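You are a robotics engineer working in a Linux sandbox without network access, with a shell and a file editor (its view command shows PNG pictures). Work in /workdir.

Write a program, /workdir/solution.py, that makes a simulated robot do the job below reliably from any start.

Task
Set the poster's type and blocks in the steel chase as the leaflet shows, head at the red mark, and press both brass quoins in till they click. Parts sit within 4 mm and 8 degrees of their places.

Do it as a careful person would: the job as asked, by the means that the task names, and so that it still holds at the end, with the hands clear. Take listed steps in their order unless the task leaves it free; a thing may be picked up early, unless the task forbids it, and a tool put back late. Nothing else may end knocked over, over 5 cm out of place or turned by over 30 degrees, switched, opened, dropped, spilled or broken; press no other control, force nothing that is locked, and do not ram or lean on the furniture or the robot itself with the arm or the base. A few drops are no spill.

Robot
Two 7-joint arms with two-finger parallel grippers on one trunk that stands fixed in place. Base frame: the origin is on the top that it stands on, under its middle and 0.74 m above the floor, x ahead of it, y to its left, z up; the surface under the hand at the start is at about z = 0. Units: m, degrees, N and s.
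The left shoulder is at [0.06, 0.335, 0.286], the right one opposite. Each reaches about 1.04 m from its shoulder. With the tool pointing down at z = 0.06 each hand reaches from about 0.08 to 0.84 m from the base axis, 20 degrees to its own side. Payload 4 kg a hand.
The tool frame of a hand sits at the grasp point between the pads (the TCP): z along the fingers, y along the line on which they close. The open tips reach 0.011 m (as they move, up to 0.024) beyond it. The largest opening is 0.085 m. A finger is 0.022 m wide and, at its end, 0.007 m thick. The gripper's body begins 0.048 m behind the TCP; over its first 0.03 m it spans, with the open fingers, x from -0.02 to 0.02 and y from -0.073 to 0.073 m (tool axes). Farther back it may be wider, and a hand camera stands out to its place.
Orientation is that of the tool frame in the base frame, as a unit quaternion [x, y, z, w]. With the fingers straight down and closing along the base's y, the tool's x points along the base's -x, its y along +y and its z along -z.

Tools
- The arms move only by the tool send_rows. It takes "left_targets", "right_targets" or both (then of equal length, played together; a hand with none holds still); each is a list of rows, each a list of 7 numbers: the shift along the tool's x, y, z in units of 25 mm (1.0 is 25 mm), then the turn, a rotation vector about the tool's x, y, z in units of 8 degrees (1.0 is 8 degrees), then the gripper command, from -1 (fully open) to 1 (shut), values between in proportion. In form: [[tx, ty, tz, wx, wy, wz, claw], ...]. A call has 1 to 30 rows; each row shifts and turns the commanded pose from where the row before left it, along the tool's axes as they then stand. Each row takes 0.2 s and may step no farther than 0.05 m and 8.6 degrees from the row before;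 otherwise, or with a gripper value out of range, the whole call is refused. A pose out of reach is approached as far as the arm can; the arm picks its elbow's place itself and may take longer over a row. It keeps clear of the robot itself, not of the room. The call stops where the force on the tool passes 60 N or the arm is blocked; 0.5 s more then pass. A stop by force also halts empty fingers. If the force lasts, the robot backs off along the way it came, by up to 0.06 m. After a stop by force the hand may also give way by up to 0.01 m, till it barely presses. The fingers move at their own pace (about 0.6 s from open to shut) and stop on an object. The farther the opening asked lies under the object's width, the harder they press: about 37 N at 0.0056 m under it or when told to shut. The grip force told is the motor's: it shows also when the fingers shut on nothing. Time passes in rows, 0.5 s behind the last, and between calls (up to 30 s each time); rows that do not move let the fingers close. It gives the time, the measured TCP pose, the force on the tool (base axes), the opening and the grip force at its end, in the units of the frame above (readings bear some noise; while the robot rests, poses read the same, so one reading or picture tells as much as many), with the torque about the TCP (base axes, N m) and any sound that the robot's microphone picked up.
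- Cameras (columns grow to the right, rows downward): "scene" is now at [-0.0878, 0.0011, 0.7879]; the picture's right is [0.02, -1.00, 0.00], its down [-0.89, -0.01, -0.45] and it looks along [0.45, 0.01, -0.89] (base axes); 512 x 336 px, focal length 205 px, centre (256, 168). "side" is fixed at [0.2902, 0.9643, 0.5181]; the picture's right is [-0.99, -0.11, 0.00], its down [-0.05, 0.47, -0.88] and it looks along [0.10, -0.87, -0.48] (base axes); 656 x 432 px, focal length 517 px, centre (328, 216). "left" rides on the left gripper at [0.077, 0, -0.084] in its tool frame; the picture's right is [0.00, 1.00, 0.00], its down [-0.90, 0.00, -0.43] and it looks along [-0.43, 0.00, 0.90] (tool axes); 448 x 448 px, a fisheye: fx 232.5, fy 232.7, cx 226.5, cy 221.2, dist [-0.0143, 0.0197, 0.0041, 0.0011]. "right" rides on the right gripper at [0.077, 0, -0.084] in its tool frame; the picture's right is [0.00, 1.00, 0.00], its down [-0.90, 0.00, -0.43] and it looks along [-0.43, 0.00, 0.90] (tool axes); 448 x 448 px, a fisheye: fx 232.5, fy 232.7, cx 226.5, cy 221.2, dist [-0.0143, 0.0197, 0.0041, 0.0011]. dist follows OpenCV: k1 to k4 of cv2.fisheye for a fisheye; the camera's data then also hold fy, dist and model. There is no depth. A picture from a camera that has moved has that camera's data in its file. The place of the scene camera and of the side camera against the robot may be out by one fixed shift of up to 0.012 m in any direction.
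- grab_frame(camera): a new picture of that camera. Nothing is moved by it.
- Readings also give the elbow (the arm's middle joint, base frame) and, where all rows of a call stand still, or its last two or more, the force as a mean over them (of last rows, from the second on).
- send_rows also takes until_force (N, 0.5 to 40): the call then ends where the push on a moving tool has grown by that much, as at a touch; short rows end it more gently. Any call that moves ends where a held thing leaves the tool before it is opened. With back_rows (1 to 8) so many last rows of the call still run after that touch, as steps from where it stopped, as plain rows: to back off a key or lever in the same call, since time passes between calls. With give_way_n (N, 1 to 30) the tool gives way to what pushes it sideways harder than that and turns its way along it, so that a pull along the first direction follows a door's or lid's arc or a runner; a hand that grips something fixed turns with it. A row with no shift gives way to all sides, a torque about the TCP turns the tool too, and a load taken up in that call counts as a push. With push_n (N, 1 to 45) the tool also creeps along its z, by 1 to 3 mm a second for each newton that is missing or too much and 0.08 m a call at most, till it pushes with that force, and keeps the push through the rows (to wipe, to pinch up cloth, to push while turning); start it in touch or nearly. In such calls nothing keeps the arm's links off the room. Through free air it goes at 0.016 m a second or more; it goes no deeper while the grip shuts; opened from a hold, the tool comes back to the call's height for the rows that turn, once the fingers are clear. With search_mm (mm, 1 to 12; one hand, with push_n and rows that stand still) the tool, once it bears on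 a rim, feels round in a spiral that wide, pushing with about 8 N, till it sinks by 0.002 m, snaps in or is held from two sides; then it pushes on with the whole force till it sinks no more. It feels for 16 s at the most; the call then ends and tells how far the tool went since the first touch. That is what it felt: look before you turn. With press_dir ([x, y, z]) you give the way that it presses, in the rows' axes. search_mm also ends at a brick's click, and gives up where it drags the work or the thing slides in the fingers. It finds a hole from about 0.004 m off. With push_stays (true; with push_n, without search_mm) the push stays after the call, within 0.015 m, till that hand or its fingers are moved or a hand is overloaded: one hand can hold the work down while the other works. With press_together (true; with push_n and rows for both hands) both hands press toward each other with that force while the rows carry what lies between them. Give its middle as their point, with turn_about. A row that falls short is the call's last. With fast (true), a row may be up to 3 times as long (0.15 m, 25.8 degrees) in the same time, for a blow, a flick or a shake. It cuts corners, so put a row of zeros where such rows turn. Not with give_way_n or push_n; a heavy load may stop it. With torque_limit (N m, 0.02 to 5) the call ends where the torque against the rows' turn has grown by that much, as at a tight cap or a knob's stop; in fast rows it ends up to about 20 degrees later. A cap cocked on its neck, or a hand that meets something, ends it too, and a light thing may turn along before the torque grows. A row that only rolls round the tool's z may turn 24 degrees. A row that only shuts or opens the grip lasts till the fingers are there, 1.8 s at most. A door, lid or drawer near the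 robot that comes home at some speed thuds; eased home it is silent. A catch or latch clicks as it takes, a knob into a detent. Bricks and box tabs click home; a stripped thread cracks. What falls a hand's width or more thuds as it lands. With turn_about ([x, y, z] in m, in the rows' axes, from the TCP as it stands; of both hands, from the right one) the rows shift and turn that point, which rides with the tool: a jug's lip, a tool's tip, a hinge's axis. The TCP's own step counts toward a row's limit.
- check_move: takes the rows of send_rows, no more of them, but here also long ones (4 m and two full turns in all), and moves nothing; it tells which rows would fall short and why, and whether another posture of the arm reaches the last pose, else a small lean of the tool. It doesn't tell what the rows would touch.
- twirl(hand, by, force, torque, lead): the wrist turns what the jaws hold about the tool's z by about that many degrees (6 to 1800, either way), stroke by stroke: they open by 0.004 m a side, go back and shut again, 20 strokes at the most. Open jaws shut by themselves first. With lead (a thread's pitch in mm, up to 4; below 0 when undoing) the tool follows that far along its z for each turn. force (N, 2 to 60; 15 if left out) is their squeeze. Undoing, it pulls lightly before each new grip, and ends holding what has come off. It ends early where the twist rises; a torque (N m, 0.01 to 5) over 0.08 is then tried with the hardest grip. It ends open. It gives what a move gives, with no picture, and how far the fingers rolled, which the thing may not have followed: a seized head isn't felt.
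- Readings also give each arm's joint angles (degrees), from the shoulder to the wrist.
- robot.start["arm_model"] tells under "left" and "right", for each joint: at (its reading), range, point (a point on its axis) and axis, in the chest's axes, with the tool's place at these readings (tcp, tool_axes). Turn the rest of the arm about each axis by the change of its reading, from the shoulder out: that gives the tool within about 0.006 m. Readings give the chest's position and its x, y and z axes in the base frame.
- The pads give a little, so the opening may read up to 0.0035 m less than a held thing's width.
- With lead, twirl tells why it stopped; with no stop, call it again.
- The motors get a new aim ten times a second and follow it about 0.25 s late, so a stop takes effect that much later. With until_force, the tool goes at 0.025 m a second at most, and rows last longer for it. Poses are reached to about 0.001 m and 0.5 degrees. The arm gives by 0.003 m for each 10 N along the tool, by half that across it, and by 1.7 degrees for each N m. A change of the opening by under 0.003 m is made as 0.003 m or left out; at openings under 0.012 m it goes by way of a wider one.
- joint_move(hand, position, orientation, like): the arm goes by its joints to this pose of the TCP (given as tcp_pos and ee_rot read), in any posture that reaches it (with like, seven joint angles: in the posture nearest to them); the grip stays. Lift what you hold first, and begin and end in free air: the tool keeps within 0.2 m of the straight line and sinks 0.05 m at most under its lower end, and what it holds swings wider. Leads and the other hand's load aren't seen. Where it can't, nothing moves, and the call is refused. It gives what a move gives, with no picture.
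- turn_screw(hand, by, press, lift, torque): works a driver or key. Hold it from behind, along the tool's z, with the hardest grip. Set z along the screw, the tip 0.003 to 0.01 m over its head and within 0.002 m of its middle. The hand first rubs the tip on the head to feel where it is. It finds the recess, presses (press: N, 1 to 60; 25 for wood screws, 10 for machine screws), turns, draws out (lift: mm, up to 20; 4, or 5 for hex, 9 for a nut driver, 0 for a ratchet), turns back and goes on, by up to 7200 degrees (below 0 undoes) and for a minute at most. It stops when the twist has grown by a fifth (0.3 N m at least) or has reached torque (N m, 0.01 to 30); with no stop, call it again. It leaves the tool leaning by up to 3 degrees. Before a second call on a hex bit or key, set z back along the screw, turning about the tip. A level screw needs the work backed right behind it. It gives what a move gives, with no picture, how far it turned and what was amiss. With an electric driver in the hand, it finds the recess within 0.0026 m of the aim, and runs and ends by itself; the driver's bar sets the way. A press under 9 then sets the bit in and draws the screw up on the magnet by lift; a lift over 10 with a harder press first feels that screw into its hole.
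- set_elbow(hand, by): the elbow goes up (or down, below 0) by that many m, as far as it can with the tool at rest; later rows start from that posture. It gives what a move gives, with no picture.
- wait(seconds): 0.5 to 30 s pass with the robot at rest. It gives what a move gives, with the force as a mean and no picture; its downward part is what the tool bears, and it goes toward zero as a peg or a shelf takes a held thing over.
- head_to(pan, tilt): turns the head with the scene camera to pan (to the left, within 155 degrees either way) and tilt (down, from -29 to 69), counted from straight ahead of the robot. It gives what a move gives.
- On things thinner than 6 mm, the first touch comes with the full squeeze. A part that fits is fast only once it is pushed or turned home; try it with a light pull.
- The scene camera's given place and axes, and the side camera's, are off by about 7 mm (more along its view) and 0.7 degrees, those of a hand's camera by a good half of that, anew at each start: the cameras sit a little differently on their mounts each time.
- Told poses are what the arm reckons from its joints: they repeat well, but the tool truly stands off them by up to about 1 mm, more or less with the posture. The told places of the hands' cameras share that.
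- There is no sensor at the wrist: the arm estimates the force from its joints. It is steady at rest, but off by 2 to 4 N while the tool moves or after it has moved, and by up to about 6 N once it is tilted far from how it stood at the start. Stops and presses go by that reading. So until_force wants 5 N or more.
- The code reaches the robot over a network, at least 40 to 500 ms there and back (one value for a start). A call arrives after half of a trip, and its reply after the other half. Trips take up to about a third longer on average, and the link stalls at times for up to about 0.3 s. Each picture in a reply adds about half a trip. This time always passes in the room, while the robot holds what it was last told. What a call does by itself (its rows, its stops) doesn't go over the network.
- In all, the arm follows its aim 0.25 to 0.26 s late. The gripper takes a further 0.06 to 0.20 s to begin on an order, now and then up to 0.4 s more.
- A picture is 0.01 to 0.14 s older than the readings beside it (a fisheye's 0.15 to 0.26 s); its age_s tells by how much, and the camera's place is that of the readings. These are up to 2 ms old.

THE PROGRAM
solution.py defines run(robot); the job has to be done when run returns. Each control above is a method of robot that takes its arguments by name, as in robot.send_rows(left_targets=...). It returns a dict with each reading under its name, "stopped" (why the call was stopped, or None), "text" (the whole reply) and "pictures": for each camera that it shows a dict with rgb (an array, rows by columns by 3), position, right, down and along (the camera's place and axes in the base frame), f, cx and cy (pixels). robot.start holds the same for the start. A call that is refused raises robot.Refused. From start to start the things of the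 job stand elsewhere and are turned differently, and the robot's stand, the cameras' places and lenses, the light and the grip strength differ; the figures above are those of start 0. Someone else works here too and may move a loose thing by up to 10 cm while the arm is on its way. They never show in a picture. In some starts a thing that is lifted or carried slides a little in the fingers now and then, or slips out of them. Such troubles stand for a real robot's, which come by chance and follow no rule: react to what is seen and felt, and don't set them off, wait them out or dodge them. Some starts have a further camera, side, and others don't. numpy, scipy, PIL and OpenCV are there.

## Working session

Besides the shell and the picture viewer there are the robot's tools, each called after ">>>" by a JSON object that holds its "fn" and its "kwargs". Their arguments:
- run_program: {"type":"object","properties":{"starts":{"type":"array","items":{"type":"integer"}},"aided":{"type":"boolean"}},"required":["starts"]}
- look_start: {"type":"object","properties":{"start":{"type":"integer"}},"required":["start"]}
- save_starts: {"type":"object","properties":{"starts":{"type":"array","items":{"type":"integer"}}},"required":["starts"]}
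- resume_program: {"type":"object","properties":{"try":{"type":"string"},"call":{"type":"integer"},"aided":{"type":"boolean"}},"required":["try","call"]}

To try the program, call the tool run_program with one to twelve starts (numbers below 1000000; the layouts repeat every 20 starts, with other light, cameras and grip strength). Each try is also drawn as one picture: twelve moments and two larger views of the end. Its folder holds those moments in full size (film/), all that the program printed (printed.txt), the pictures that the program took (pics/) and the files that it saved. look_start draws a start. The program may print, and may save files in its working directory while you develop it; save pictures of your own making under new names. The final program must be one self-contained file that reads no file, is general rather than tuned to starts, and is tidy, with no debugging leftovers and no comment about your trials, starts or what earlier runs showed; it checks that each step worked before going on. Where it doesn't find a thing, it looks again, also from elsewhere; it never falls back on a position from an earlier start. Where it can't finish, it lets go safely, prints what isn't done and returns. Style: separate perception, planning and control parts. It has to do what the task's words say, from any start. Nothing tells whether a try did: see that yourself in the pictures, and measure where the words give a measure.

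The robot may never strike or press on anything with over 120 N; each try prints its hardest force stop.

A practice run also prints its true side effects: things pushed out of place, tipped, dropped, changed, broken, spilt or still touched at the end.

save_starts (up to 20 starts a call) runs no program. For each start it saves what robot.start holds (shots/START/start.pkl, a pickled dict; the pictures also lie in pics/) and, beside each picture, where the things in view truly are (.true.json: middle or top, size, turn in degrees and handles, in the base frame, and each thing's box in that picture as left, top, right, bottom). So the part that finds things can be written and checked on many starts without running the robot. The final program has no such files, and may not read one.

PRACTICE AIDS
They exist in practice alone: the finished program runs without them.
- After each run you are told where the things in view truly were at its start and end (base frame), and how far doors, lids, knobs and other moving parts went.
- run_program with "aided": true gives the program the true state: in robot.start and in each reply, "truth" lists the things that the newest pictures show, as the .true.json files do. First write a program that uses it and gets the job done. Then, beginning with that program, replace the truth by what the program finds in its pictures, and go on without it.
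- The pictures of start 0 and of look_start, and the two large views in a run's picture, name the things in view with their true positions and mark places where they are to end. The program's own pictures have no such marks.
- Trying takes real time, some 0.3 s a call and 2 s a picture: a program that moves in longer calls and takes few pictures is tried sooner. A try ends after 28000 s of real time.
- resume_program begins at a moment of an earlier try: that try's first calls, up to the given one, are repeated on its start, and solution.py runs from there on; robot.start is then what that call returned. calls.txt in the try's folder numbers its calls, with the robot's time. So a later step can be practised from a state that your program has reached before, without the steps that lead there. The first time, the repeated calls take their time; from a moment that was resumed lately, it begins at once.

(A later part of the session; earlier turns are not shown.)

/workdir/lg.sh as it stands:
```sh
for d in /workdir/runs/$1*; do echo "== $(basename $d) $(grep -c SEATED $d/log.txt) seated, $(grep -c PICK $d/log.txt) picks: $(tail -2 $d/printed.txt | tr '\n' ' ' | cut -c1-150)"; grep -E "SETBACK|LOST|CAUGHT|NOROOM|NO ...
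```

>>> {"fn": "run_program", "kwargs": {"starts": [380,339,18,321,374,327,204]}}

```text
start 380: the program ran to its end; ended at 1261 s after 723 calls; force stops 0; side effects: none; picture: runs/042_start380/film.png
truly, at the start (base frame, m): steel chase middle [0.37, 0.08, 0.014], turned -90.0 degrees; wood letter p middle [0.37, 0.305, 0.018], turned -84.0 degrees; wood letter r middle [0.132, 0.257, 0.012], turned -167.0 degrees; wood letter i middle [0.315, 0.372, 0.018], turned -41.0 degrees; wood letter n middle [0.465, 0.305, 0.018], turned -97.0 degrees; wood letter t middle [0.491, 0.504, 0.018], turned 44.0 degrees; long spacing stick middle [0.48, -0.13, 0.013], turned -89.0 degrees; fern picture block middle [0.216, -0.088, 0.017], turned -164.0 degrees; short spacing stick middle [0.318, -0.326, 0.013], turned -160.0 degrees; fish picture block middle [0.235, -0.192, 0.018], turned 113.0 degrees; long spacing stick middle [0.422, -0.13, 0.013], turned -92.0 degrees; star ornament middle [0.43, 0.365, 0.018], turned -36.0 degrees; wood letter s middle [0.241, 0.234, 0.018], turned -164.0 degrees; wood letter a middle [0.443, 0.224, 0.018], turned 111.0 degrees; wood letter l middle [0.37, 0.23, 0.018], turned -93.0 degrees; wood letter e middle [0.37, 0.38, 0.018], turned -99.0 degrees
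truly, at the end (base frame, m): steel chase middle [0.37, 0.08, 0.014], turned -90.0 degrees; wood letter p middle [0.449, 0.018, 0.022], turned -90.0 degrees; wood letter r middle [0.449, 0.052, 0.022], turned -90.0 degrees; wood letter i middle [0.449, 0.079, 0.022], turned -90.0 degrees; wood letter n middle [0.449, 0.108, 0.022], turned -90.0 degrees; wood letter t middle [0.449, 0.144, 0.022], turned -90.0 degrees; long spacing stick middle [0.422, 0.081, 0.017], turned -90.0 degrees; fern picture block middle [0.388, 0.037, 0.022], turned -90.0 degrees; short spacing stick middle [0.388, 0.081, 0.017], turned 90.0 degrees; fish picture block middle [0.388, 0.125, 0.022], turned -90.0 degrees; long spacing stick middle [0.3, 0.079, 0.017], turned -90.0 degrees; star ornament middle [0.327, 0.15, 0.022], turned -90.0 degrees; wood letter s middle [0.327, 0.037, 0.022], turned -90.0 degrees; wood letter a middle [0.327, 0.07, 0.022], turned -90.0 degrees; wood letter l middle [0.327, 0.1, 0.022], turned -90.0 degrees; wood letter e middle [0.327, 0.126, 0.022], turned -90.0 degrees
Trying the quoin again: the grip is not as wide as the part
Trying the quoin again: the grip is not as wide as the part
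The forme is set and both quoins have clicked.

start 339: the program ran to its end; ended at 990 s after 584 calls; force stops 0; side effects: none; picture: runs/042_start339/film.png
truly, at the start (base frame, m): steel chase middle [0.37, 0.03, 0.014], turned -90.0 degrees; wood letter p middle [0.392, 0.24, 0.018], turned 13.0 degrees; wood letter r middle [0.309, 0.263, 0.018], turned -30.0 degrees; wood letter i middle [0.067, 0.212, 0.012], turned 151.0 degrees; wood letter n middle [0.465, 0.255, 0.018], turned -97.0 degrees; wood letter t middle [0.468, 0.46, 0.018], turned 39.0 degrees; long spacing stick middle [0.48, -0.18, 0.013], turned -89.0 degrees; fern picture block middle [0.289, -0.124, 0.018], turned -57.0 degrees; short spacing stick middle [0.211, -0.34, 0.011], turned -57.0 degrees; fish picture block middle [0.222, -0.253, 0.018], turned 98.0 degrees; long spacing stick middle [0.422, -0.18, 0.013], turned -92.0 degrees; star ornament middle [0.455, 0.353, 0.018], turned -57.0 degrees; wood letter s middle [0.297, 0.199, 0.018], turned -110.0 degrees; wood letter a middle [0.475, 0.183, 0.018], turned -71.0 degrees; wood letter l middle [0.388, 0.178, 0.018], turned 156.0 degrees; wood letter e middle [0.393, 0.369, 0.018], turned 26.0 degrees
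truly, at the end (base frame, m): steel chase middle [0.37, 0.03, 0.014], turned -90.0 degrees; wood letter p middle [0.448, -0.034, 0.022], turned -90.0 degrees; wood letter r middle [0.448, 0.002, 0.022], turned -90.0 degrees; wood letter i middle [0.448, 0.029, 0.022], turned -90.0 degrees; wood letter n middle [0.448, 0.058, 0.022], turned -90.0 degrees; wood letter t middle [0.448, 0.094, 0.022], turned -90.0 degrees; long spacing stick middle [0.299, 0.03, 0.017], turned -90.0 degrees; fern picture block middle [0.387, -0.013, 0.022], turned -90.0 degrees; short spacing stick middle [0.387, 0.031, 0.017], turned -90.0 degrees; fish picture block middle [0.387, 0.074, 0.022], turned -90.0 degrees; long spacing stick middle [0.353, 0.031, 0.017], turned -90.0 degrees; star ornament middle [0.326, 0.1, 0.022], turned -90.0 degrees; wood letter s middle [0.326, -0.013, 0.022], turned -90.0 degrees; wood letter a middle [0.326, 0.02, 0.022], turned -90.0 degrees; wood letter l middle [0.326, 0.05, 0.022], turned -90.0 degrees; wood letter e middle [0.326, 0.076, 0.022], turned -90.0 degrees
The forme is set and both quoins have clicked.

start 18: the program ran to its end; ended at 956 s after 611 calls; force stops 0; side effects: none; picture: runs/042_start18/film.png
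truly, at the start (base frame, m): steel chase middle [0.37, -0.12, 0.014], turned -90.0 degrees; wood letter p middle [0.405, 0.085, 0.018], turned 40.0 degrees; wood letter r middle [0.122, 0.021, 0.012], turned 164.0 degrees; wood letter i middle [0.271, 0.236, 0.018], turned 151.0 degrees; wood letter n middle [0.465, 0.105, 0.018], turned -97.0 degrees; wood letter t middle [0.467, 0.298, 0.018], turned 110.0 degrees; long spacing stick middle [0.48, -0.33, 0.013], turned -89.0 degrees; fern picture block middle [0.235, -0.28, 0.018], turned 104.0 degrees; short spacing stick middle [0.507, -0.563, 0.012], turned 126.0 degrees; fish picture block middle [0.294, -0.417, 0.018], turned -102.0 degrees; long spacing stick middle [0.425, -0.342, 0.013], turned 81.0 degrees; star ornament middle [0.393, 0.331, 0.016], turned 21.0 degrees; wood letter s middle [0.275, 0.03, 0.018], turned -83.0 degrees; wood letter a middle [0.482, 0.034, 0.018], turned -59.0 degrees; wood letter l middle [0.37, 0.03, 0.018], turned -93.0 degrees; wood letter e middle [0.37, 0.18, 0.018], turned -99.0 degrees
truly, at the end (base frame, m): steel chase middle [0.37, -0.12, 0.014], turned -90.0 degrees; wood letter p middle [0.448, -0.183, 0.022], turned -90.0 degrees; wood letter r middle [0.448, -0.148, 0.022], turned -90.0 degrees; wood letter i middle [0.448, -0.121, 0.022], turned 90.0 degrees; wood letter n middle [0.449, -0.092, 0.022], turned -90.0 degrees; wood letter t middle [0.449, -0.056, 0.022], turned -90.0 degrees; long spacing stick middle [0.421, -0.119, 0.017], turned -90.0 degrees; fern picture block middle [0.387, -0.162, 0.022], turned -90.0 degrees; short spacing stick middle [0.387, -0.119, 0.017], turned -90.0 degrees; fish picture block middle [0.388, -0.075,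 0.022], turned -90.0 degrees; long spacing stick middle [0.353, -0.12, 0.017], turned 90.0 degrees; star ornament middle [0.326, -0.188, 0.022], turned -90.0 degrees; wood letter s middle [0.326, -0.162, 0.022], turned -90.0 degrees; wood letter a middle [0.326, -0.13, 0.022], turned -90.0 degrees; wood letter l middle [0.327, -0.099, 0.022], turned -90.0 degrees; wood letter e middle [0.327, -0.074, 0.022], turned -90.0 degrees
The forme is set and both quoins have clicked.

start 321: the program ran to its end; ended at 1020 s after 667 calls; force stops 0; side effects: none; picture: runs/042_start321/film.png
truly, at the start (base frame, m): steel chase middle [0.371, 0.029, 0.014], turned -90.0 degrees; wood letter p middle [0.371, 0.254, 0.018], turned -84.0 degrees; wood letter r middle [0.316, 0.233, 0.018], turned 10.0 degrees; wood letter i middle [0.216, 0.351, 0.017], turned -77.0 degrees; wood letter n middle [0.505, 0.243, 0.018], turned -19.0 degrees; wood letter t middle [0.495, 0.465, 0.018], turned 101.0 degrees; long spacing stick middle [0.481, -0.181, 0.013], turned -89.0 degrees; fern picture block middle [0.281, -0.141, 0.018], turned -87.0 degrees; short spacing stick middle [0.263, -0.375, 0.013], turned -168.0 degrees; fish picture block middle [0.294, -0.278, 0.018], turned -112.0 degrees; long spacing stick middle [0.423, -0.181, 0.013], turned -92.0 degrees; star ornament middle [0.382, 0.34, 0.018], turned -142.0 degrees; wood letter s middle [0.286, 0.161, 0.018], turned -69.0 degrees; wood letter a middle [0.505, 0.173, 0.018], turned -22.0 degrees; wood letter l middle [0.424, 0.186, 0.018], turned -101.0 degrees; wood letter e middle [0.41, 0.423, 0.018], turned 27.0 degrees
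truly, at the end (base frame, m): steel chase middle [0.372, 0.029, 0.014], turned -90.0 degrees; wood letter p middle [0.45, -0.034, 0.022], turned -90.0 degrees; wood letter r middle [0.45, 0.0, 0.022], turned -90.0 degrees; wood letter i middle [0.45, 0.027, 0.022], turned -90.0 degrees; wood letter n middle [0.45, 0.056, 0.022], turned 90.0 degrees; wood letter t middle [0.45, 0.092, 0.022], turned -90.0 degrees; long spacing stick middle [0.423, 0.029, 0.017], turned -90.0 degrees; fern picture block middle [0.389, -0.015, 0.022], turned -90.0 degrees; short spacing stick middle [0.389, 0.03, 0.017], turned -90.0 degrees; fish picture block middle [0.389, 0.073, 0.022], turned -90.0 degrees; long spacing stick middle [0.301, 0.03, 0.017], turned -90.0 degrees; star ornament middle [0.328, -0.039, 0.022], turned 90.0 degrees; wood letter s middle [0.328, -0.014, 0.022], turned -90.0 degrees; wood letter a middle [0.328, 0.018, 0.022], turned -90.0 degrees; wood letter l middle [0.328, 0.049, 0.022], turned -90.0 degrees; wood letter e middle [0.328, 0.075, 0.022], turned -90.0 degrees
Trying the fish block again: stopped in row 5 (left hand): the held thing left the tool
Trying the quoin again: stopped in row 16 (right hand): the held thing left the tool
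The forme is set and both quoins have clicked.

start 374: the program ran to its end; ended at 1030 s after 650 calls; force stops 0; side effects: none; picture: runs/042_start374/film.png
truly, at the start (base frame, m): steel chase middle [0.32, 0.03, 0.014], turned -90.0 degrees; wood letter p middle [0.37, 0.242, 0.018], turned 5.0 degrees; wood letter r middle [0.259, 0.237, 0.018], turned -50.0 degrees; wood letter i middle [0.186, 0.384, 0.018], turned -9.0 degrees; wood letter n middle [0.446, 0.242, 0.018], turned -179.0 degrees; wood letter t middle [0.446, 0.474, 0.017], turned -32.0 degrees; long spacing stick middle [0.43, -0.18, 0.013], turned -89.0 degrees; fern picture block middle [0.247, -0.164, 0.018], turned -162.0 degrees; short spacing stick middle [0.298, -0.426, 0.011], turned -5.0 degrees; fish picture block middle [0.217, -0.283, 0.018], turned -2.0 degrees; long spacing stick middle [0.372, -0.18, 0.013], turned -92.0 degrees; star ornament middle [0.515, 0.456, 0.012], turned -29.0 degrees; wood letter s middle [0.073, 0.182, 0.012], turned -29.0 degrees; wood letter a middle [0.415, 0.18, 0.018], turned -86.0 degrees; wood letter l middle [0.315, 0.16, 0.018], turned 150.0 degrees; wood letter e middle [0.339, 0.366, 0.018], turned -76.0 degrees
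truly, at the end (base frame, m): steel chase middle [0.32, 0.03, 0.014], turned -90.0 degrees; wood letter p middle [0.398, -0.032, 0.022], turned -90.0 degrees; wood letter r middle [0.398, 0.002, 0.022], turned -90.0 degrees; wood letter i middle [0.398, 0.029, 0.022], turned -90.0 degrees; wood letter n middle [0.398, 0.058, 0.022], turned 90.0 degrees; wood letter t middle [0.398, 0.094, 0.022], turned -90.0 degrees; long spacing stick middle [0.371, 0.031, 0.017], turned -90.0 degrees; fern picture block middle [0.337, -0.012, 0.022], turned -90.0 degrees; short spacing stick middle [0.337, 0.031, 0.017], turned -90.0 degrees; fish picture block middle [0.337, 0.075, 0.022], turned -90.0 degrees; long spacing stick middle [0.249, 0.03, 0.017], turned -90.0 degrees; star ornament middle [0.276, 0.1, 0.022], turned -90.0 degrees; wood letter s middle [0.276, -0.013, 0.022], turned -90.0 degrees; wood letter a middle [0.276, 0.02, 0.022], turned -90.0 degrees; wood letter l middle [0.276, 0.05, 0.022], turned -90.0 degrees; wood letter e middle [0.276, 0.076, 0.022], turned -90.0 degrees
Trying the letter S again: stopped in row 9 (right hand): the held thing left the tool
Trying the quoin again: stopped in row 9 (left hand): the held thing left the tool
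The forme is set and both quoins have clicked.

start 327: the program ran to its end; ended at 1086 s after 578 calls; force stops 0; side effects: none; picture: runs/042_start327/film.png
truly, at the start (base frame, m): steel chase middle [0.385, -0.137, 0.014], turned -87.0 degrees; wood letter p middle [0.381, 0.089, 0.018], turned -40.0 degrees; wood letter r middle [0.291, 0.133, 0.018], turned 3.0 degrees; wood letter i middle [0.239, 0.203, 0.018], turned -121.0 degrees; wood letter n middle [0.465, 0.105, 0.018], turned -97.0 degrees; wood letter t middle [0.514, 0.325, 0.017], turned -58.0 degrees; long spacing stick middle [0.48, -0.33, 0.013], turned -89.0 degrees; fern picture block middle [0.289, -0.323, 0.018], turned 178.0 degrees; short spacing stick middle [0.343, -0.551, 0.013], turned -146.0 degrees; fish picture block middle [0.28, -0.405, 0.018], turned -87.0 degrees; long spacing stick middle [0.422, -0.33, 0.013], turned -92.0 degrees; star ornament middle [0.568, 0.203, 0.012], turned 33.0 degrees; wood letter s middle [0.228, 0.023, 0.018], turned 9.0 degrees; wood letter a middle [0.449, 0.039, 0.018], turned -113.0 degrees; wood letter l middle [0.37, 0.03, 0.018], turned -93.0 degrees; wood letter e middle [0.37, 0.18, 0.018], turned -99.0 degrees
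truly, at the end (base frame, m): steel chase middle [0.386, -0.136, 0.014], turned -87.0 degrees; wood letter p middle [0.467, -0.194, 0.022], turned -87.0 degrees; wood letter r middle [0.465, -0.161, 0.022], turned -87.0 degrees; wood letter i middle [0.464, -0.134, 0.022], turned -87.0 degrees; wood letter n middle [0.462, -0.105, 0.022], turned -87.0 degrees; wood letter t middle [0.46, -0.069, 0.022], turned -87.0 degrees; long spacing stick middle [0.437, -0.133, 0.017], turned -87.0 degrees; fern picture block middle [0.405, -0.178, 0.022], turned -87.0 degrees; short spacing stick middle [0.403, -0.134, 0.017], turned -87.0 degrees; fish picture block middle [0.401, -0.091, 0.022], turned -87.0 degrees; long spacing stick middle [0.369, -0.136, 0.017], turned -87.0 degrees; star ornament middle [0.345, -0.206, 0.022], turned -87.0 degrees; wood letter s middle [0.344, -0.181, 0.022], turned 93.0 degrees; wood letter a middle [0.342, -0.149, 0.022], turned -87.0 degrees; wood letter l middle [0.341, -0.118, 0.022], turned -87.0 degrees; wood letter e middle [0.339, -0.093, 0.022], turned -87.0 degrees
The forme is set and both quoins have clicked.

start 204: the program ran to its end; ended at 1079 s after 577 calls; force stops 0; side effects: none; picture: runs/042_start204/film.png
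truly, at the start (base frame, m): steel chase middle [0.32, 0.03, 0.014], turned -90.0 degrees; wood letter p middle [0.363, 0.225, 0.018], turned -179.0 degrees; wood letter r middle [0.202, 0.297, 0.018], turned 3.0 degrees; wood letter i middle [0.203, 0.353, 0.018], turned -52.0 degrees; wood letter n middle [0.415, 0.255, 0.018], turned -97.0 degrees; wood letter t middle [0.525, 0.44, 0.012], turned 42.0 degrees; long spacing stick middle [0.43, -0.18, 0.013], turned -89.0 degrees; fern picture block middle [0.184, -0.147, 0.018], turned 13.0 degrees; short spacing stick middle [0.462, -0.293, 0.013], turned 179.0 degrees; fish picture block middle [0.202, -0.276, 0.018], turned 131.0 degrees; long spacing stick middle [0.375, -0.164, 0.013], turned 104.0 degrees; star ornament middle [0.434, 0.476, 0.017], turned 24.0 degrees; wood letter s middle [0.225, 0.18, 0.018], turned -83.0 degrees; wood letter a middle [0.453, 0.196, 0.018], turned 102.0 degrees; wood letter l middle [0.31, 0.202, 0.018], turned 22.0 degrees; wood letter e middle [0.336, 0.364, 0.018], turned 84.0 degrees
truly, at the end (base frame, m): steel chase middle [0.32, 0.031, 0.014], turned -90.0 degrees; wood letter p middle [0.398, -0.032, 0.022], turned -90.0 degrees; wood letter r middle [0.398, 0.002, 0.022], turned -90.0 degrees; wood letter i middle [0.399, 0.029, 0.022], turned -90.0 degrees; wood letter n middle [0.399, 0.058, 0.022], turned -90.0 degrees; wood letter t middle [0.399, 0.094, 0.022], turned -90.0 degrees; long spacing stick middle [0.372, 0.031, 0.017], turned -90.0 degrees; fern picture block middle [0.337, -0.013, 0.022], turned -90.0 degrees; short spacing stick middle [0.337, 0.032, 0.017], turned -90.0 degrees; fish picture block middle [0.337, 0.075, 0.022],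 turned -90.0 degrees; long spacing stick middle [0.249, 0.031, 0.017], turned 90.0 degrees; star ornament middle [0.276, 0.1, 0.022], turned -90.0 degrees; wood letter s middle [0.276, -0.012, 0.022], turned -90.0 degrees; wood letter a middle [0.276, 0.02, 0.022], turned -90.0 degrees; wood letter l middle [0.276, 0.051, 0.022], turned -90.0 degrees; wood letter e middle [0.276, 0.077, 0.022], turned -90.0 degrees
The forme is set and both quoins have clicked.
```

```bash
cd /workdir && sh lg.sh 042 16; grep -h " cal " runs/042*/log.txt | cut -d']' -f3- ; n=$(grep -n "SEATED.*long stick" runs/042_start380/log.txt | tail -1 | cut -d: -f1); tail -n +$n runs/042_start380/log.txt | grep -v "creep\|elbow\|  chase\|PROOF" | cut -c1-150
```

```text
== 042_start18 19 seated, 23 picks: The forme is set and both quoins have clicked. 
24 UNTWIST # 6 [-29.0, 3.0, 6.0, 97.0, -0.0, 80.0, -85.0] [-35.0, 3.0, 0.0, 97.0, 0.0, 80.0, -85.0]
498   push 1 from [3.7, -0.0, -0.3, 0.1, -1.1, 0.3]
510   push 2 from [3.6, -0.1, -0.4, 0.1, -1.0, 0.1]
521   push 3 from [3.7, -0.0, -0.4, 0.0, -1.0, 0.1]
739 UNTWIST # 467 [-28.0, 3.0, 8.0, 97.0, -0.0, 80.0, -84.0] [-35.0, 3.0, 0.0, 97.0, 0.0, 80.0, -85.0]
== 042_start204 19 seated, 23 picks: The forme is set and both quoins have clicked. 
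14 UNTWIST # 3 [-44.0, 3.0, -8.0, 97.0, 0.0, 80.0, -84.0] [-35.0, 3.0, 0.0, 97.0, 0.0, 80.0, -85.0]
141   check left hand would fall short: row 3, 4, 5, 6 (row 3: the arm would meet the robot's body; short by 0
141   check left hand would fall short: row 3, 4, 5, 6 (row 3: the arm would meet the robot's body; short by 0
141   check left hand would fall short: row 3, 4, 5, 6 (row 3: the arm would meet the robot's body; short by 0
265 REROUTED # 123 44.0 [440.0, 380.0, 17.0]
== 042_start321 19 seated, 26 picks: Trying the quoin again: stopped in row 16 (right hand): the held thing left the tool The forme is set and both quoins have clicked. 
228 REROUTED # 123 47.4 [460.0, 263.0, 17.0]
397 SETBACK # 237 stopped in row 5 (left hand): the held thing left the tool; the commanded pose is now the 
456   recheck v 54 short stick ('LOST', [0.6, 0.38])
530   push 1 from [2.3, 0.7, -0.1, -0.0, 0.9, -0.2]
872 SETBACK # 566 stopped in row 16 (right hand): the held thing left the tool; the commanded pose is now th
972 REROUTED # 631 53.9 [458.0, -145.0, 14.0]
== 042_start327 19 seated, 22 picks: The forme is set and both quoins have clicked. 
26 UNTWIST # 6 [-30.0, 3.0, 4.0, 97.0, 0.0, 80.0, -85.0] [-35.0, 3.0, 0.0, 97.0, 0.0, 80.0, -85.0]
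177   recheck v 19 letter T ('LOST', [0.01, 0.0])
225   push 1 from [-0.2, -1.7, -0.2, 0.1, 0.1, -0.0]
== 042_start339 19 seated, 24 picks: The forme is set and both quoins have clicked. 
474 UNTWIST # 261 [-31.0, 3.0, 6.0, 97.0, -0.0, 80.0, -84.0] [-35.0, 3.0, 0.0, 97.0, 0.0, 80.0, -85.0]
== 042_start374 19 seated, 28 picks: Trying the quoin again: stopped in row 9 (left hand): the held thing left the tool The forme is set and both quoins have clicked. 
500   push 1 from [0.4, -1.3, -0.5, -0.2, 0.6, 0.3]
696 SETBACK # 439 stopped in row 9 (right hand): the held thing left the tool; the commanded pose is now the
848 SETBACK # 540 stopped in row 9 (left hand): the held thing left the tool; the commanded pose is now the 
== 042_start380 19 seated, 30 picks: Trying the quoin again: the grip is not as wide as the part The forme is set and both quoins have clicked. 
291 REROUTED # 150 51.8 [455.0, 455.0, 17.0]
560 DRAG # 305 fern block
818   push 1 from [3.1, -0.1, -0.2, 0.0, -0.1, -0.2]
998   push 1 from [1.4, -1.3, -0.4, 0.0, -0.0, -1.1]
1097 SETBACK # 626 the grip is not as wide as the part
1106 DRAG # 634 quoin
1154 SETBACK # 658 the grip is not as wide as the part
 [0.99, 1.0, 1.0] [149.0, 171.0, 146.0] 255.0
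 [0.99, 1.0, 0.98] [202.0, 171.0, 122.0] 255.0
 [0.99, 1.0, 0.99] [215.0, 184.0, 127.0] 217.0
 [1.0, 1.0, 1.0] [256.0, 210.0, 143.0] 255.0
 [1.0, 1.0, 1.0] [249.0, 206.0, 143.0] 255.0
 [0.99, 1.0, 0.98] [268.0, 166.0, 97.0] 255.0
 [0.99, 1.0, 1.0] [225.0, 210.0, 166.0] 255.0
 [1.0, 1.0, 1.0] [195.0, 165.0, 122.0] 255.0
 [1.0, 1.0, 1.0] [230.0, 190.0, 129.0] 255.0
 [1.0, 1.0, 1.0] [290.0, 230.0, 153.0] 255.0
 [1.0, 1.0, 1.0] [182.0, 141.0, 98.0] 227.0
 [1.0, 1.0, 1.0] [168.0, 143.0, 100.0] 214.0
 [1.0, 1.0, 1.0] [287.0, 244.0, 179.0] 255.0
 [1.0, 1.0, 1.0] [252.0, 203.0, 145.0] 255.0
1011 SEATED # 580 long stick [1.6, 0.1, -0.4, 0.3, -0.2, -0.0] steps 5 cpu 90 MB 435
1018   recheck v 105 quoin (0.88, [-0.8, -0.2, -0.7, 0.0, -0.3, -0.0])
1018 PICK # 583 quoin left cost 64.8 at [317.0, -212.0, 15.0] lean 0.0 roll 59.0 goal [255.0, -95.0, 15.0]
1024   width 0.0 err [0.3, 0.1, 0.7, -0.0, -0.3, 0.2]
1028   inhand v 106 (0.91, [0.1, -0.1, -0.5, 2.8, 0.1, 0.1])
1037   recheck v 107 quoin (0.84, [0.1, -0.2, 1.6, -0.0, 0.7, 0.0])
1037 PICK # 595 quoin left cost 39.5 at [256.0, -97.0, 15.0] lean 35.0 roll -8.0 goal [485.0, 253.0, 14.0]
1046   width 0.0 err [0.2, -0.0, 0.2, -0.1, 0.1, -0.0]
1052   inhand v 108 (0.97, [0.1, -0.8, -4.1, 2.1, 0.0, -0.1])
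1063   recheck v 109 quoin (0.89, [-0.4, 1.5, 0.0, -0.3, 0.1, 1.5])
1063 PICK # 609 quoin left cost 5.3 at [485.0, 255.0, 13.0] lean 0.0 roll 12.0 goal False
1069   width 0.0 err [0.0, -0.0, 0.6, 0.1, -0.4, -0.0]
1073   inhand v 110 (0.82, [-0.5, -0.8, 0.1, 0.1, -1.9, -0.1])
1081   # 618 send_rows  HEARD snap
1083   press 32 [281.0, 122.1, 50.3] F [-2.0, 1.0, 1.0] True
1085 SEATED # 621 quoin [-0.5, -1.5, -0.1, 0.0, -0.0, 0.1] steps 3 cpu 94 MB 435
1091   recheck v 111 quoin (0.91, [-1.6, -0.1, 0.4, 0.3, 0.5, -0.1])
1091 PICK # 624 quoin left cost 89.7 at [486.0, -291.0, 15.0] lean 14.0 roll 85.0 goal [284.0, -66.0, 15.0]
1097 SETBACK # 626 the grip is not as wide as the part
1106 find v 113 1 of 1 [('quoin', 0.85, [497.0, -312.0, 16.0], -0.0)]
1106 DRAG # 634 quoin
1131   press 7 [485.2, -293.5, 47.9] F [1.0, -2.0, 2.0] False
1141 find v 116 1 of 1 [('quoin', 0.88, [485.0, -292.0, 13.0], 0.0)]
1148   recheck v 117 quoin (0.85, [-0.8, -0.0, 0.1, 0.4, 0.7, -0.0])
1148 PICK # 656 quoin right cost 88.9 at [485.0, -291.0, 15.0] lean 14.0 roll 10.0 goal [400.0, -94.0, 15.0]
1154   # 658 send_rows stopped in row 1 (right hand): the held thing left the tool; the commanded pose is now the measured one 
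1154 SETBACK # 658 the grip is not as wide as the part
1165 find v 120 1 of 1 [('quoin', 0.87, [499.0, -309.0, 14.0], -0.0)]
1176   recheck v 121 quoin (0.95, [-0.9, 0.1, 0.5, 0.1, -0.4, 0.0])
1176 PICK # 672 quoin right cost 480.6 at [498.0, -309.0, 15.0] lean 15.0 roll 142.0 goal [458.0, -123.0, 15.0]
1181   width 0.0 err [-0.2, 0.1, -0.2, -0.1, -0.1, 0.1]
1186   inhand v 122 (0.87, [0.1, -1.2, 0.3, -2.4, 0.1, 0.0])
1195   recheck v 123 quoin (0.86, [-0.0, -0.2, 0.2, -0.1, -0.4, 0.0])
1195 PICK # 684 quoin right cost 33.5 at [457.0, -123.0, 15.0] lean 35.0 roll 85.0 goal [487.0, -152.0, 14.0]
1204   width 0.0 err [0.6, -0.0, 0.0, -0.3, -0.1, -0.0]
1208   inhand v 124 (0.97, [0.2, -0.0, -2.0, 0.9, 0.0, 0.1])
1220   recheck v 125 quoin (0.93, [-0.4, 0.7, -0.2, 0.1, -0.2, 0.3])
1220 PICK # 698 quoin right cost 5.3 at [487.0, -151.0, 13.0] lean 0.0 roll 6.0 goal False
1226   width 0.0 err [0.2, 0.1, 0.2, -0.2, -0.1, -0.1]
1229   inhand v 126 (0.81, [0.3, 0.2, 0.1, 0.0, 1.6, -0.0])
1237   # 707 send_rows  HEARD snap
1239   press 32 [281.6, 39.0, 50.9] F [-2.0, -0.0, -0.0] True
1242 SEATED # 710 quoin [0.1, -1.2, -0.0, 0.0, -0.0, 0.1] steps 8 cpu 104 MB 455
```

>>> {"fn": "run_program", "kwargs": {"starts": [355,314,393,398,368,384,389]}}

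```text
start 355: the program ran to its end; ended at 1055 s after 690 calls; force stops 0; side effects: none; picture: runs/043_start355/film.png
truly, at the start (base frame, m): steel chase middle [0.37, 0.03, 0.014], turned -90.0 degrees; wood letter p middle [0.37, 0.255, 0.018], turned -84.0 degrees; wood letter r middle [0.093, 0.182, 0.012], turned -128.0 degrees; wood letter i middle [0.225, 0.406, 0.018], turned -28.0 degrees; wood letter n middle [0.465, 0.255, 0.018], turned -97.0 degrees; wood letter t middle [0.432, 0.479, 0.016], turned -156.0 degrees; long spacing stick middle [0.507, -0.17, 0.013], turned 78.0 degrees; fern picture block middle [0.23, -0.136, 0.018], turned 129.0 degrees; short spacing stick middle [0.274, -0.413, 0.013], turned 16.0 degrees; fish picture block middle [0.229, -0.231, 0.018], turned 162.0 degrees; long spacing stick middle [0.422, -0.18, 0.013], turned -92.0 degrees; star ornament middle [0.545, 0.438, 0.011], turned -12.0 degrees; wood letter s middle [0.21, 0.196, 0.015], turned -170.0 degrees; wood letter a middle [0.428, 0.201, 0.018], turned 94.0 degrees; wood letter l middle [0.37, 0.18, 0.018], turned -93.0 degrees; wood letter e middle [0.407, 0.349, 0.018], turned 168.0 degrees
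truly, at the end (base frame, m): steel chase middle [0.37, 0.03, 0.014], turned -90.0 degrees; wood letter p middle [0.448, -0.032, 0.022], turned -90.0 degrees; wood letter r middle [0.448, 0.001, 0.022], turned -90.0 degrees; wood letter i middle [0.448, 0.028, 0.022], turned -90.0 degrees; wood letter n middle [0.448, 0.058, 0.022], turned -90.0 degrees; wood letter t middle [0.448, 0.094, 0.022], turned -90.0 degrees; long spacing stick middle [0.421, 0.031, 0.017], turned 90.0 degrees; fern picture block middle [0.387, -0.012, 0.022], turned -90.0 degrees; short spacing stick middle [0.387, 0.031, 0.017], turned 90.0 degrees; fish picture block middle [0.387, 0.075, 0.022], turned -90.0 degrees; long spacing stick middle [0.299, 0.03, 0.017], turned -90.0 degrees; star ornament middle [0.326, -0.038, 0.022], turned 90.0 degrees; wood letter s middle [0.326, -0.013, 0.022], turned 90.0 degrees; wood letter a middle [0.326, 0.02, 0.022], turned -90.0 degrees; wood letter l middle [0.326, 0.05, 0.022], turned -90.0 degrees; wood letter e middle [0.326, 0.076, 0.022], turned -90.0 degrees
The forme is set and both quoins have clicked.

start 314: the program ran to its end; ended at 1057 s after 607 calls; force stops 0; side effects: none; picture: runs/043_start314/film.png
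truly, at the start (base frame, m): steel chase middle [0.32, 0.03, 0.014], turned -90.0 degrees; wood letter p middle [0.37, 0.242, 0.018], turned 5.0 degrees; wood letter r middle [0.259, 0.237, 0.018], turned -50.0 degrees; wood letter i middle [0.186, 0.384, 0.018], turned -9.0 degrees; wood letter n middle [0.446, 0.242, 0.018], turned -179.0 degrees; wood letter t middle [0.446, 0.474, 0.017], turned -32.0 degrees; long spacing stick middle [0.43, -0.18, 0.013], turned -89.0 degrees; fern picture block middle [0.247, -0.164, 0.018], turned -162.0 degrees; short spacing stick middle [0.298, -0.426, 0.011], turned -5.0 degrees; fish picture block middle [0.217, -0.283, 0.018], turned -2.0 degrees; long spacing stick middle [0.372, -0.18, 0.013], turned -92.0 degrees; star ornament middle [0.515, 0.456, 0.012], turned -29.0 degrees; wood letter s middle [0.073, 0.182, 0.012], turned -29.0 degrees; wood letter a middle [0.415, 0.18, 0.018], turned -86.0 degrees; wood letter l middle [0.315, 0.16, 0.018], turned 150.0 degrees; wood letter e middle [0.339, 0.366, 0.018], turned -76.0 degrees
truly, at the end (base frame, m): steel chase middle [0.32, 0.03, 0.014], turned -90.0 degrees; wood letter p middle [0.398, -0.033, 0.022], turned -90.0 degrees; wood letter r middle [0.398, 0.002, 0.022], turned -90.0 degrees; wood letter i middle [0.398, 0.029, 0.022], turned -90.0 degrees; wood letter n middle [0.398, 0.058, 0.022], turned 90.0 degrees; wood letter t middle [0.398, 0.094, 0.022], turned -90.0 degrees; long spacing stick middle [0.371, 0.031, 0.017], turned -90.0 degrees; fern picture block middle [0.337, -0.013, 0.022], turned -90.0 degrees; short spacing stick middle [0.337, 0.031, 0.017], turned -90.0 degrees; fish picture block middle [0.337, 0.075, 0.022],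 turned -90.0 degrees; long spacing stick middle [0.249, 0.03, 0.017], turned -90.0 degrees; star ornament middle [0.276, 0.1, 0.022], turned -90.0 degrees; wood letter s middle [0.276, -0.013, 0.022], turned 90.0 degrees; wood letter a middle [0.276, 0.02, 0.022], turned -90.0 degrees; wood letter l middle [0.276, 0.05, 0.022], turned -90.0 degrees; wood letter e middle [0.276, 0.076, 0.022], turned -90.0 degrees
The forme is set and both quoins have clicked.

start 393: the program ran to its end; ended at 1029 s after 626 calls; force stops 0; side effects: none; picture: runs/043_start393/film.png
truly, at the start (base frame, m): steel chase middle [0.37, 0.03, 0.014], turned -90.0 degrees; wood letter p middle [0.37, 0.255, 0.018], turned -84.0 degrees; wood letter r middle [0.207, 0.201, 0.016], turned -41.0 degrees; wood letter i middle [0.293, 0.364, 0.018], turned -169.0 degrees; wood letter n middle [0.465, 0.255, 0.018], turned -97.0 degrees; wood letter t middle [0.443, 0.386, 0.018], turned 93.0 degrees; long spacing stick middle [0.491, -0.156, 0.013], turned 68.0 degrees; fern picture block middle [0.231, -0.158, 0.018], turned -134.0 degrees; short spacing stick middle [0.289, -0.403, 0.013], turned 19.0 degrees; fish picture block middle [0.222, -0.256, 0.018], turned 10.0 degrees; long spacing stick middle [0.422, -0.18, 0.013], turned -92.0 degrees; star ornament middle [0.539, 0.346, 0.012], turned -7.0 degrees; wood letter s middle [0.297, 0.165, 0.018], turned -166.0 degrees; wood letter a middle [0.465, 0.18, 0.018], turned -86.0 degrees; wood letter l middle [0.37, 0.18, 0.018], turned -93.0 degrees; wood letter e middle [0.37, 0.33, 0.018], turned -99.0 degrees
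truly, at the end (base frame, m): steel chase middle [0.37, 0.031, 0.014], turned -90.0 degrees; wood letter p middle [0.449, -0.032, 0.022], turned -90.0 degrees; wood letter r middle [0.449, 0.002, 0.022], turned -90.0 degrees; wood letter i middle [0.449, 0.029, 0.022], turned 90.0 degrees; wood letter n middle [0.449, 0.058, 0.022], turned -90.0 degrees; wood letter t middle [0.449, 0.094, 0.022], turned -90.0 degrees; long spacing stick middle [0.422, 0.031, 0.017], turned 90.0 degrees; fern picture block middle [0.388, -0.013, 0.022], turned -90.0 degrees; short spacing stick middle [0.388, 0.031, 0.017], turned 90.0 degrees; fish picture block middle [0.388, 0.074, 0.022], turned -90.0 degrees; long spacing stick middle [0.299, 0.03, 0.017], turned -90.0 degrees; star ornament middle [0.327, 0.1, 0.022], turned -90.0 degrees; wood letter s middle [0.326, -0.013, 0.022], turned -90.0 degrees; wood letter a middle [0.327, 0.02, 0.022], turned -90.0 degrees; wood letter l middle [0.327, 0.051, 0.022], turned -90.0 degrees; wood letter e middle [0.326, 0.076, 0.022], turned -90.0 degrees
Trying the quoin again: stopped in row 4 (right hand): the held thing left the tool
The forme is set and both quoins have clicked.

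start 398: the program ran to its end; ended at 877 s after 590 calls; force stops 0; side effects: none; picture: runs/043_start398/film.png
truly, at the start (base frame, m): steel chase middle [0.37, -0.12, 0.014], turned -90.0 degrees; wood letter p middle [0.405, 0.085, 0.018], turned 40.0 degrees; wood letter r middle [0.122, 0.021, 0.012], turned 164.0 degrees; wood letter i middle [0.271, 0.236, 0.018], turned 151.0 degrees; wood letter n middle [0.465, 0.105, 0.018], turned -97.0 degrees; wood letter t middle [0.467, 0.298, 0.018], turned 110.0 degrees; long spacing stick middle [0.48, -0.33, 0.013], turned -89.0 degrees; fern picture block middle [0.235, -0.28, 0.018], turned 104.0 degrees; short spacing stick middle [0.507, -0.563, 0.012], turned 126.0 degrees; fish picture block middle [0.294, -0.417, 0.018], turned -102.0 degrees; long spacing stick middle [0.425, -0.342, 0.013], turned 81.0 degrees; star ornament middle [0.393, 0.331, 0.016], turned 21.0 degrees; wood letter s middle [0.275, 0.03, 0.018], turned -83.0 degrees; wood letter a middle [0.482, 0.034, 0.018], turned -59.0 degrees; wood letter l middle [0.37, 0.03, 0.018], turned -93.0 degrees; wood letter e middle [0.37, 0.18, 0.018], turned -99.0 degrees
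truly, at the end (base frame, m): steel chase middle [0.37, -0.12, 0.014], turned -90.0 degrees; wood letter p middle [0.449, -0.184, 0.022], turned -90.0 degrees; wood letter r middle [0.449, -0.149, 0.022], turned -90.0 degrees; wood letter i middle [0.449, -0.121, 0.022], turned 90.0 degrees; wood letter n middle [0.449, -0.092, 0.022], turned -90.0 degrees; wood letter t middle [0.449, -0.056, 0.022], turned -90.0 degrees; long spacing stick middle [0.422, -0.119, 0.017], turned -90.0 degrees; fern picture block middle [0.388, -0.163, 0.022], turned -90.0 degrees; short spacing stick middle [0.388, -0.119, 0.017], turned -90.0 degrees; fish picture block middle [0.388, -0.076, 0.022], turned -90.0 degrees; long spacing stick middle [0.354, -0.12, 0.017], turned 90.0 degrees; star ornament middle [0.327, -0.189, 0.022], turned -90.0 degrees; wood letter s middle [0.326, -0.162, 0.022], turned -90.0 degrees; wood letter a middle [0.327, -0.13, 0.022], turned -90.0 degrees; wood letter l middle [0.327, -0.099, 0.022], turned -90.0 degrees; wood letter e middle [0.326, -0.074, 0.022], turned -90.0 degrees
The forme is set and both quoins have clicked.

start 368: the program ran to its end; ended at 923 s after 585 calls; force stops 0; side effects: none; picture: runs/043_start368/film.png
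truly, at the start (base frame, m): steel chase middle [0.37, 0.08, 0.014], turned -90.0 degrees; wood letter p middle [0.37, 0.305, 0.018], turned -84.0 degrees; wood letter r middle [0.204, 0.376, 0.015], turned 25.0 degrees; wood letter i middle [0.275, 0.418, 0.018], turned -23.0 degrees; wood letter n middle [0.465, 0.305, 0.018], turned -97.0 degrees; wood letter t middle [0.564, 0.477, 0.012], turned 20.0 degrees; long spacing stick middle [0.501, -0.104, 0.013], turned 86.0 degrees; fern picture block middle [0.272, -0.074, 0.018], turned 33.0 degrees; short spacing stick middle [0.389, -0.349, 0.013], turned 30.0 degrees; fish picture block middle [0.256, -0.196, 0.018], turned -177.0 degrees; long spacing stick middle [0.422, -0.13, 0.013], turned -92.0 degrees; star ornament middle [0.411, 0.517, 0.018], turned -18.0 degrees; wood letter s middle [0.23, 0.24, 0.018], turned -78.0 degrees; wood letter a middle [0.465, 0.23, 0.018], turned -86.0 degrees; wood letter l middle [0.37, 0.23, 0.018], turned -93.0 degrees; wood letter e middle [0.422, 0.396, 0.018], turned -103.0 degrees
truly, at the end (base frame, m): steel chase middle [0.37, 0.08, 0.014], turned -90.0 degrees; wood letter p middle [0.449, 0.018, 0.022], turned -90.0 degrees; wood letter r middle [0.449, 0.052, 0.022], turned -90.0 degrees; wood letter i middle [0.449, 0.079, 0.022], turned -90.0 degrees; wood letter n middle [0.449, 0.108, 0.022], turned -90.0 degrees; wood letter t middle [0.449, 0.144, 0.022], turned -90.0 degrees; long spacing stick middle [0.422, 0.08, 0.017], turned 90.0 degrees; fern picture block middle [0.388, 0.037, 0.022], turned -90.0 degrees; short spacing stick middle [0.388, 0.081, 0.017], turned 90.0 degrees; fish picture block middle [0.388, 0.125, 0.022], turned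 -90.0 degrees; long spacing stick middle [0.3, 0.08, 0.017], turned -90.0 degrees; star ornament middle [0.327, 0.15, 0.022], turned -90.0 degrees; wood letter s middle [0.327, 0.037, 0.022], turned -90.0 degrees; wood letter a middle [0.327, 0.07, 0.022], turned -90.0 degrees; wood letter l middle [0.327, 0.101, 0.022], turned -90.0 degrees; wood letter e middle [0.327, 0.126, 0.022], turned -90.0 degrees
The forme is set and both quoins have clicked.

start 384: the program ran to its end; ended at 1012 s after 633 calls; force stops 0; side effects: none; picture: runs/043_start384/film.png
truly, at the start (base frame, m): steel chase middle [0.32, 0.03, 0.014], turned -90.0 degrees; wood letter p middle [0.363, 0.225, 0.018], turned -179.0 degrees; wood letter r middle [0.202, 0.297, 0.018], turned 3.0 degrees; wood letter i middle [0.203, 0.353, 0.018], turned -52.0 degrees; wood letter n middle [0.415, 0.255, 0.018], turned -97.0 degrees; wood letter t middle [0.525, 0.44, 0.012], turned 42.0 degrees; long spacing stick middle [0.43, -0.18, 0.013], turned -89.0 degrees; fern picture block middle [0.184, -0.147, 0.018], turned 13.0 degrees; short spacing stick middle [0.462, -0.293, 0.013], turned 179.0 degrees; fish picture block middle [0.202, -0.276, 0.018], turned 131.0 degrees; long spacing stick middle [0.375, -0.164, 0.013], turned 104.0 degrees; star ornament middle [0.434, 0.476, 0.017], turned 24.0 degrees; wood letter s middle [0.225, 0.18, 0.018], turned -83.0 degrees; wood letter a middle [0.453, 0.196, 0.018], turned 102.0 degrees; wood letter l middle [0.31, 0.202, 0.018], turned 22.0 degrees; wood letter e middle [0.336, 0.364, 0.018], turned 84.0 degrees
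truly, at the end (base frame, m): steel chase middle [0.32, 0.03, 0.014], turned -90.0 degrees; wood letter p middle [0.399, -0.032, 0.022], turned -90.0 degrees; wood letter r middle [0.399, 0.002, 0.022], turned -90.0 degrees; wood letter i middle [0.399, 0.029, 0.022], turned -90.0 degrees; wood letter n middle [0.399, 0.058, 0.022], turned -90.0 degrees; wood letter t middle [0.399, 0.094, 0.022], turned -90.0 degrees; long spacing stick middle [0.372, 0.031, 0.017], turned -90.0 degrees; fern picture block middle [0.338, -0.013, 0.022], turned -90.0 degrees; short spacing stick middle [0.338, 0.031, 0.017], turned -90.0 degrees; fish picture block middle [0.338, 0.075, 0.022], turned -90.0 degrees; long spacing stick middle [0.25, 0.03, 0.017], turned 90.0 degrees; star ornament middle [0.277, 0.1, 0.022], turned -90.0 degrees; wood letter s middle [0.277, -0.013, 0.022], turned -90.0 degrees; wood letter a middle [0.277, 0.02, 0.022], turned -90.0 degrees; wood letter l middle [0.277, 0.05, 0.022], turned -90.0 degrees; wood letter e middle [0.277, 0.076, 0.022], turned -90.0 degrees
Trying the quoin again: stopped in row 4 (right hand): the held thing left the tool
Trying the quoin again: the grip is not as wide as the part
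The forme is set and both quoins have clicked.

start 389: the program ran to its end; ended at 1094 s after 661 calls; force stops 0; side effects: none; picture: runs/043_start389/film.png
truly, at the start (base frame, m): steel chase middle [0.37, 0.08, 0.014], turned -90.0 degrees; wood letter p middle [0.37, 0.305, 0.018], turned -84.0 degrees; wood letter r middle [0.255, 0.297, 0.018], turned -12.0 degrees; wood letter i middle [0.281, 0.424, 0.018], turned -7.0 degrees; wood letter n middle [0.465, 0.305, 0.018], turned -97.0 degrees; wood letter t middle [0.49, 0.528, 0.016], turned 124.0 degrees; long spacing stick middle [0.508, -0.076, 0.013], turned -91.0 degrees; fern picture block middle [0.235, -0.096, 0.018], turned -161.0 degrees; short spacing stick middle [0.483, -0.245, 0.013], turned -161.0 degrees; fish picture block middle [0.209, -0.254, 0.016], turned -77.0 degrees; long spacing stick middle [0.422, -0.13, 0.013], turned -92.0 degrees; star ornament middle [0.58, 0.442, 0.012], turned -98.0 degrees; wood letter s middle [0.117, 0.205, 0.012], turned 90.0 degrees; wood letter a middle [0.465, 0.23, 0.018], turned -86.0 degrees; wood letter l middle [0.393, 0.218, 0.018], turned 102.0 degrees; wood letter e middle [0.397, 0.403, 0.018], turned -38.0 degrees
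truly, at the end (base frame, m): steel chase middle [0.371, 0.081, 0.014], turned -90.0 degrees; wood letter p middle [0.449, 0.018, 0.022], turned -90.0 degrees; wood letter r middle [0.449, 0.052, 0.022], turned -90.0 degrees; wood letter i middle [0.449, 0.079, 0.022], turned -90.0 degrees; wood letter n middle [0.449, 0.108, 0.022], turned -90.0 degrees; wood letter t middle [0.449, 0.144, 0.022], turned -90.0 degrees; long spacing stick middle [0.422, 0.081, 0.017], turned -90.0 degrees; fern picture block middle [0.388, 0.037, 0.022], turned -90.0 degrees; short spacing stick middle [0.388, 0.082, 0.017], turned -90.0 degrees; fish picture block middle [0.388, 0.125, 0.022], turned -90.0 degrees; long spacing stick middle [0.299, 0.08, 0.017], turned -90.0 degrees; star ornament middle [0.326, 0.012, 0.022], turned -90.0 degrees; wood letter s middle [0.326, 0.038, 0.022], turned 90.0 degrees; wood letter a middle [0.327, 0.07, 0.022], turned -90.0 degrees; wood letter l middle [0.327, 0.101, 0.022], turned -90.0 degrees; wood letter e middle [0.327, 0.127, 0.022], turned -90.0 degrees
Not seen in place: letter T, letter N, letter I, letter R, letter P, long stick, fish block, short stick, fern block, long stick, star ornament, letter E, letter L, letter A, letter S, star ornament, long stick, quoin, quoin
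```

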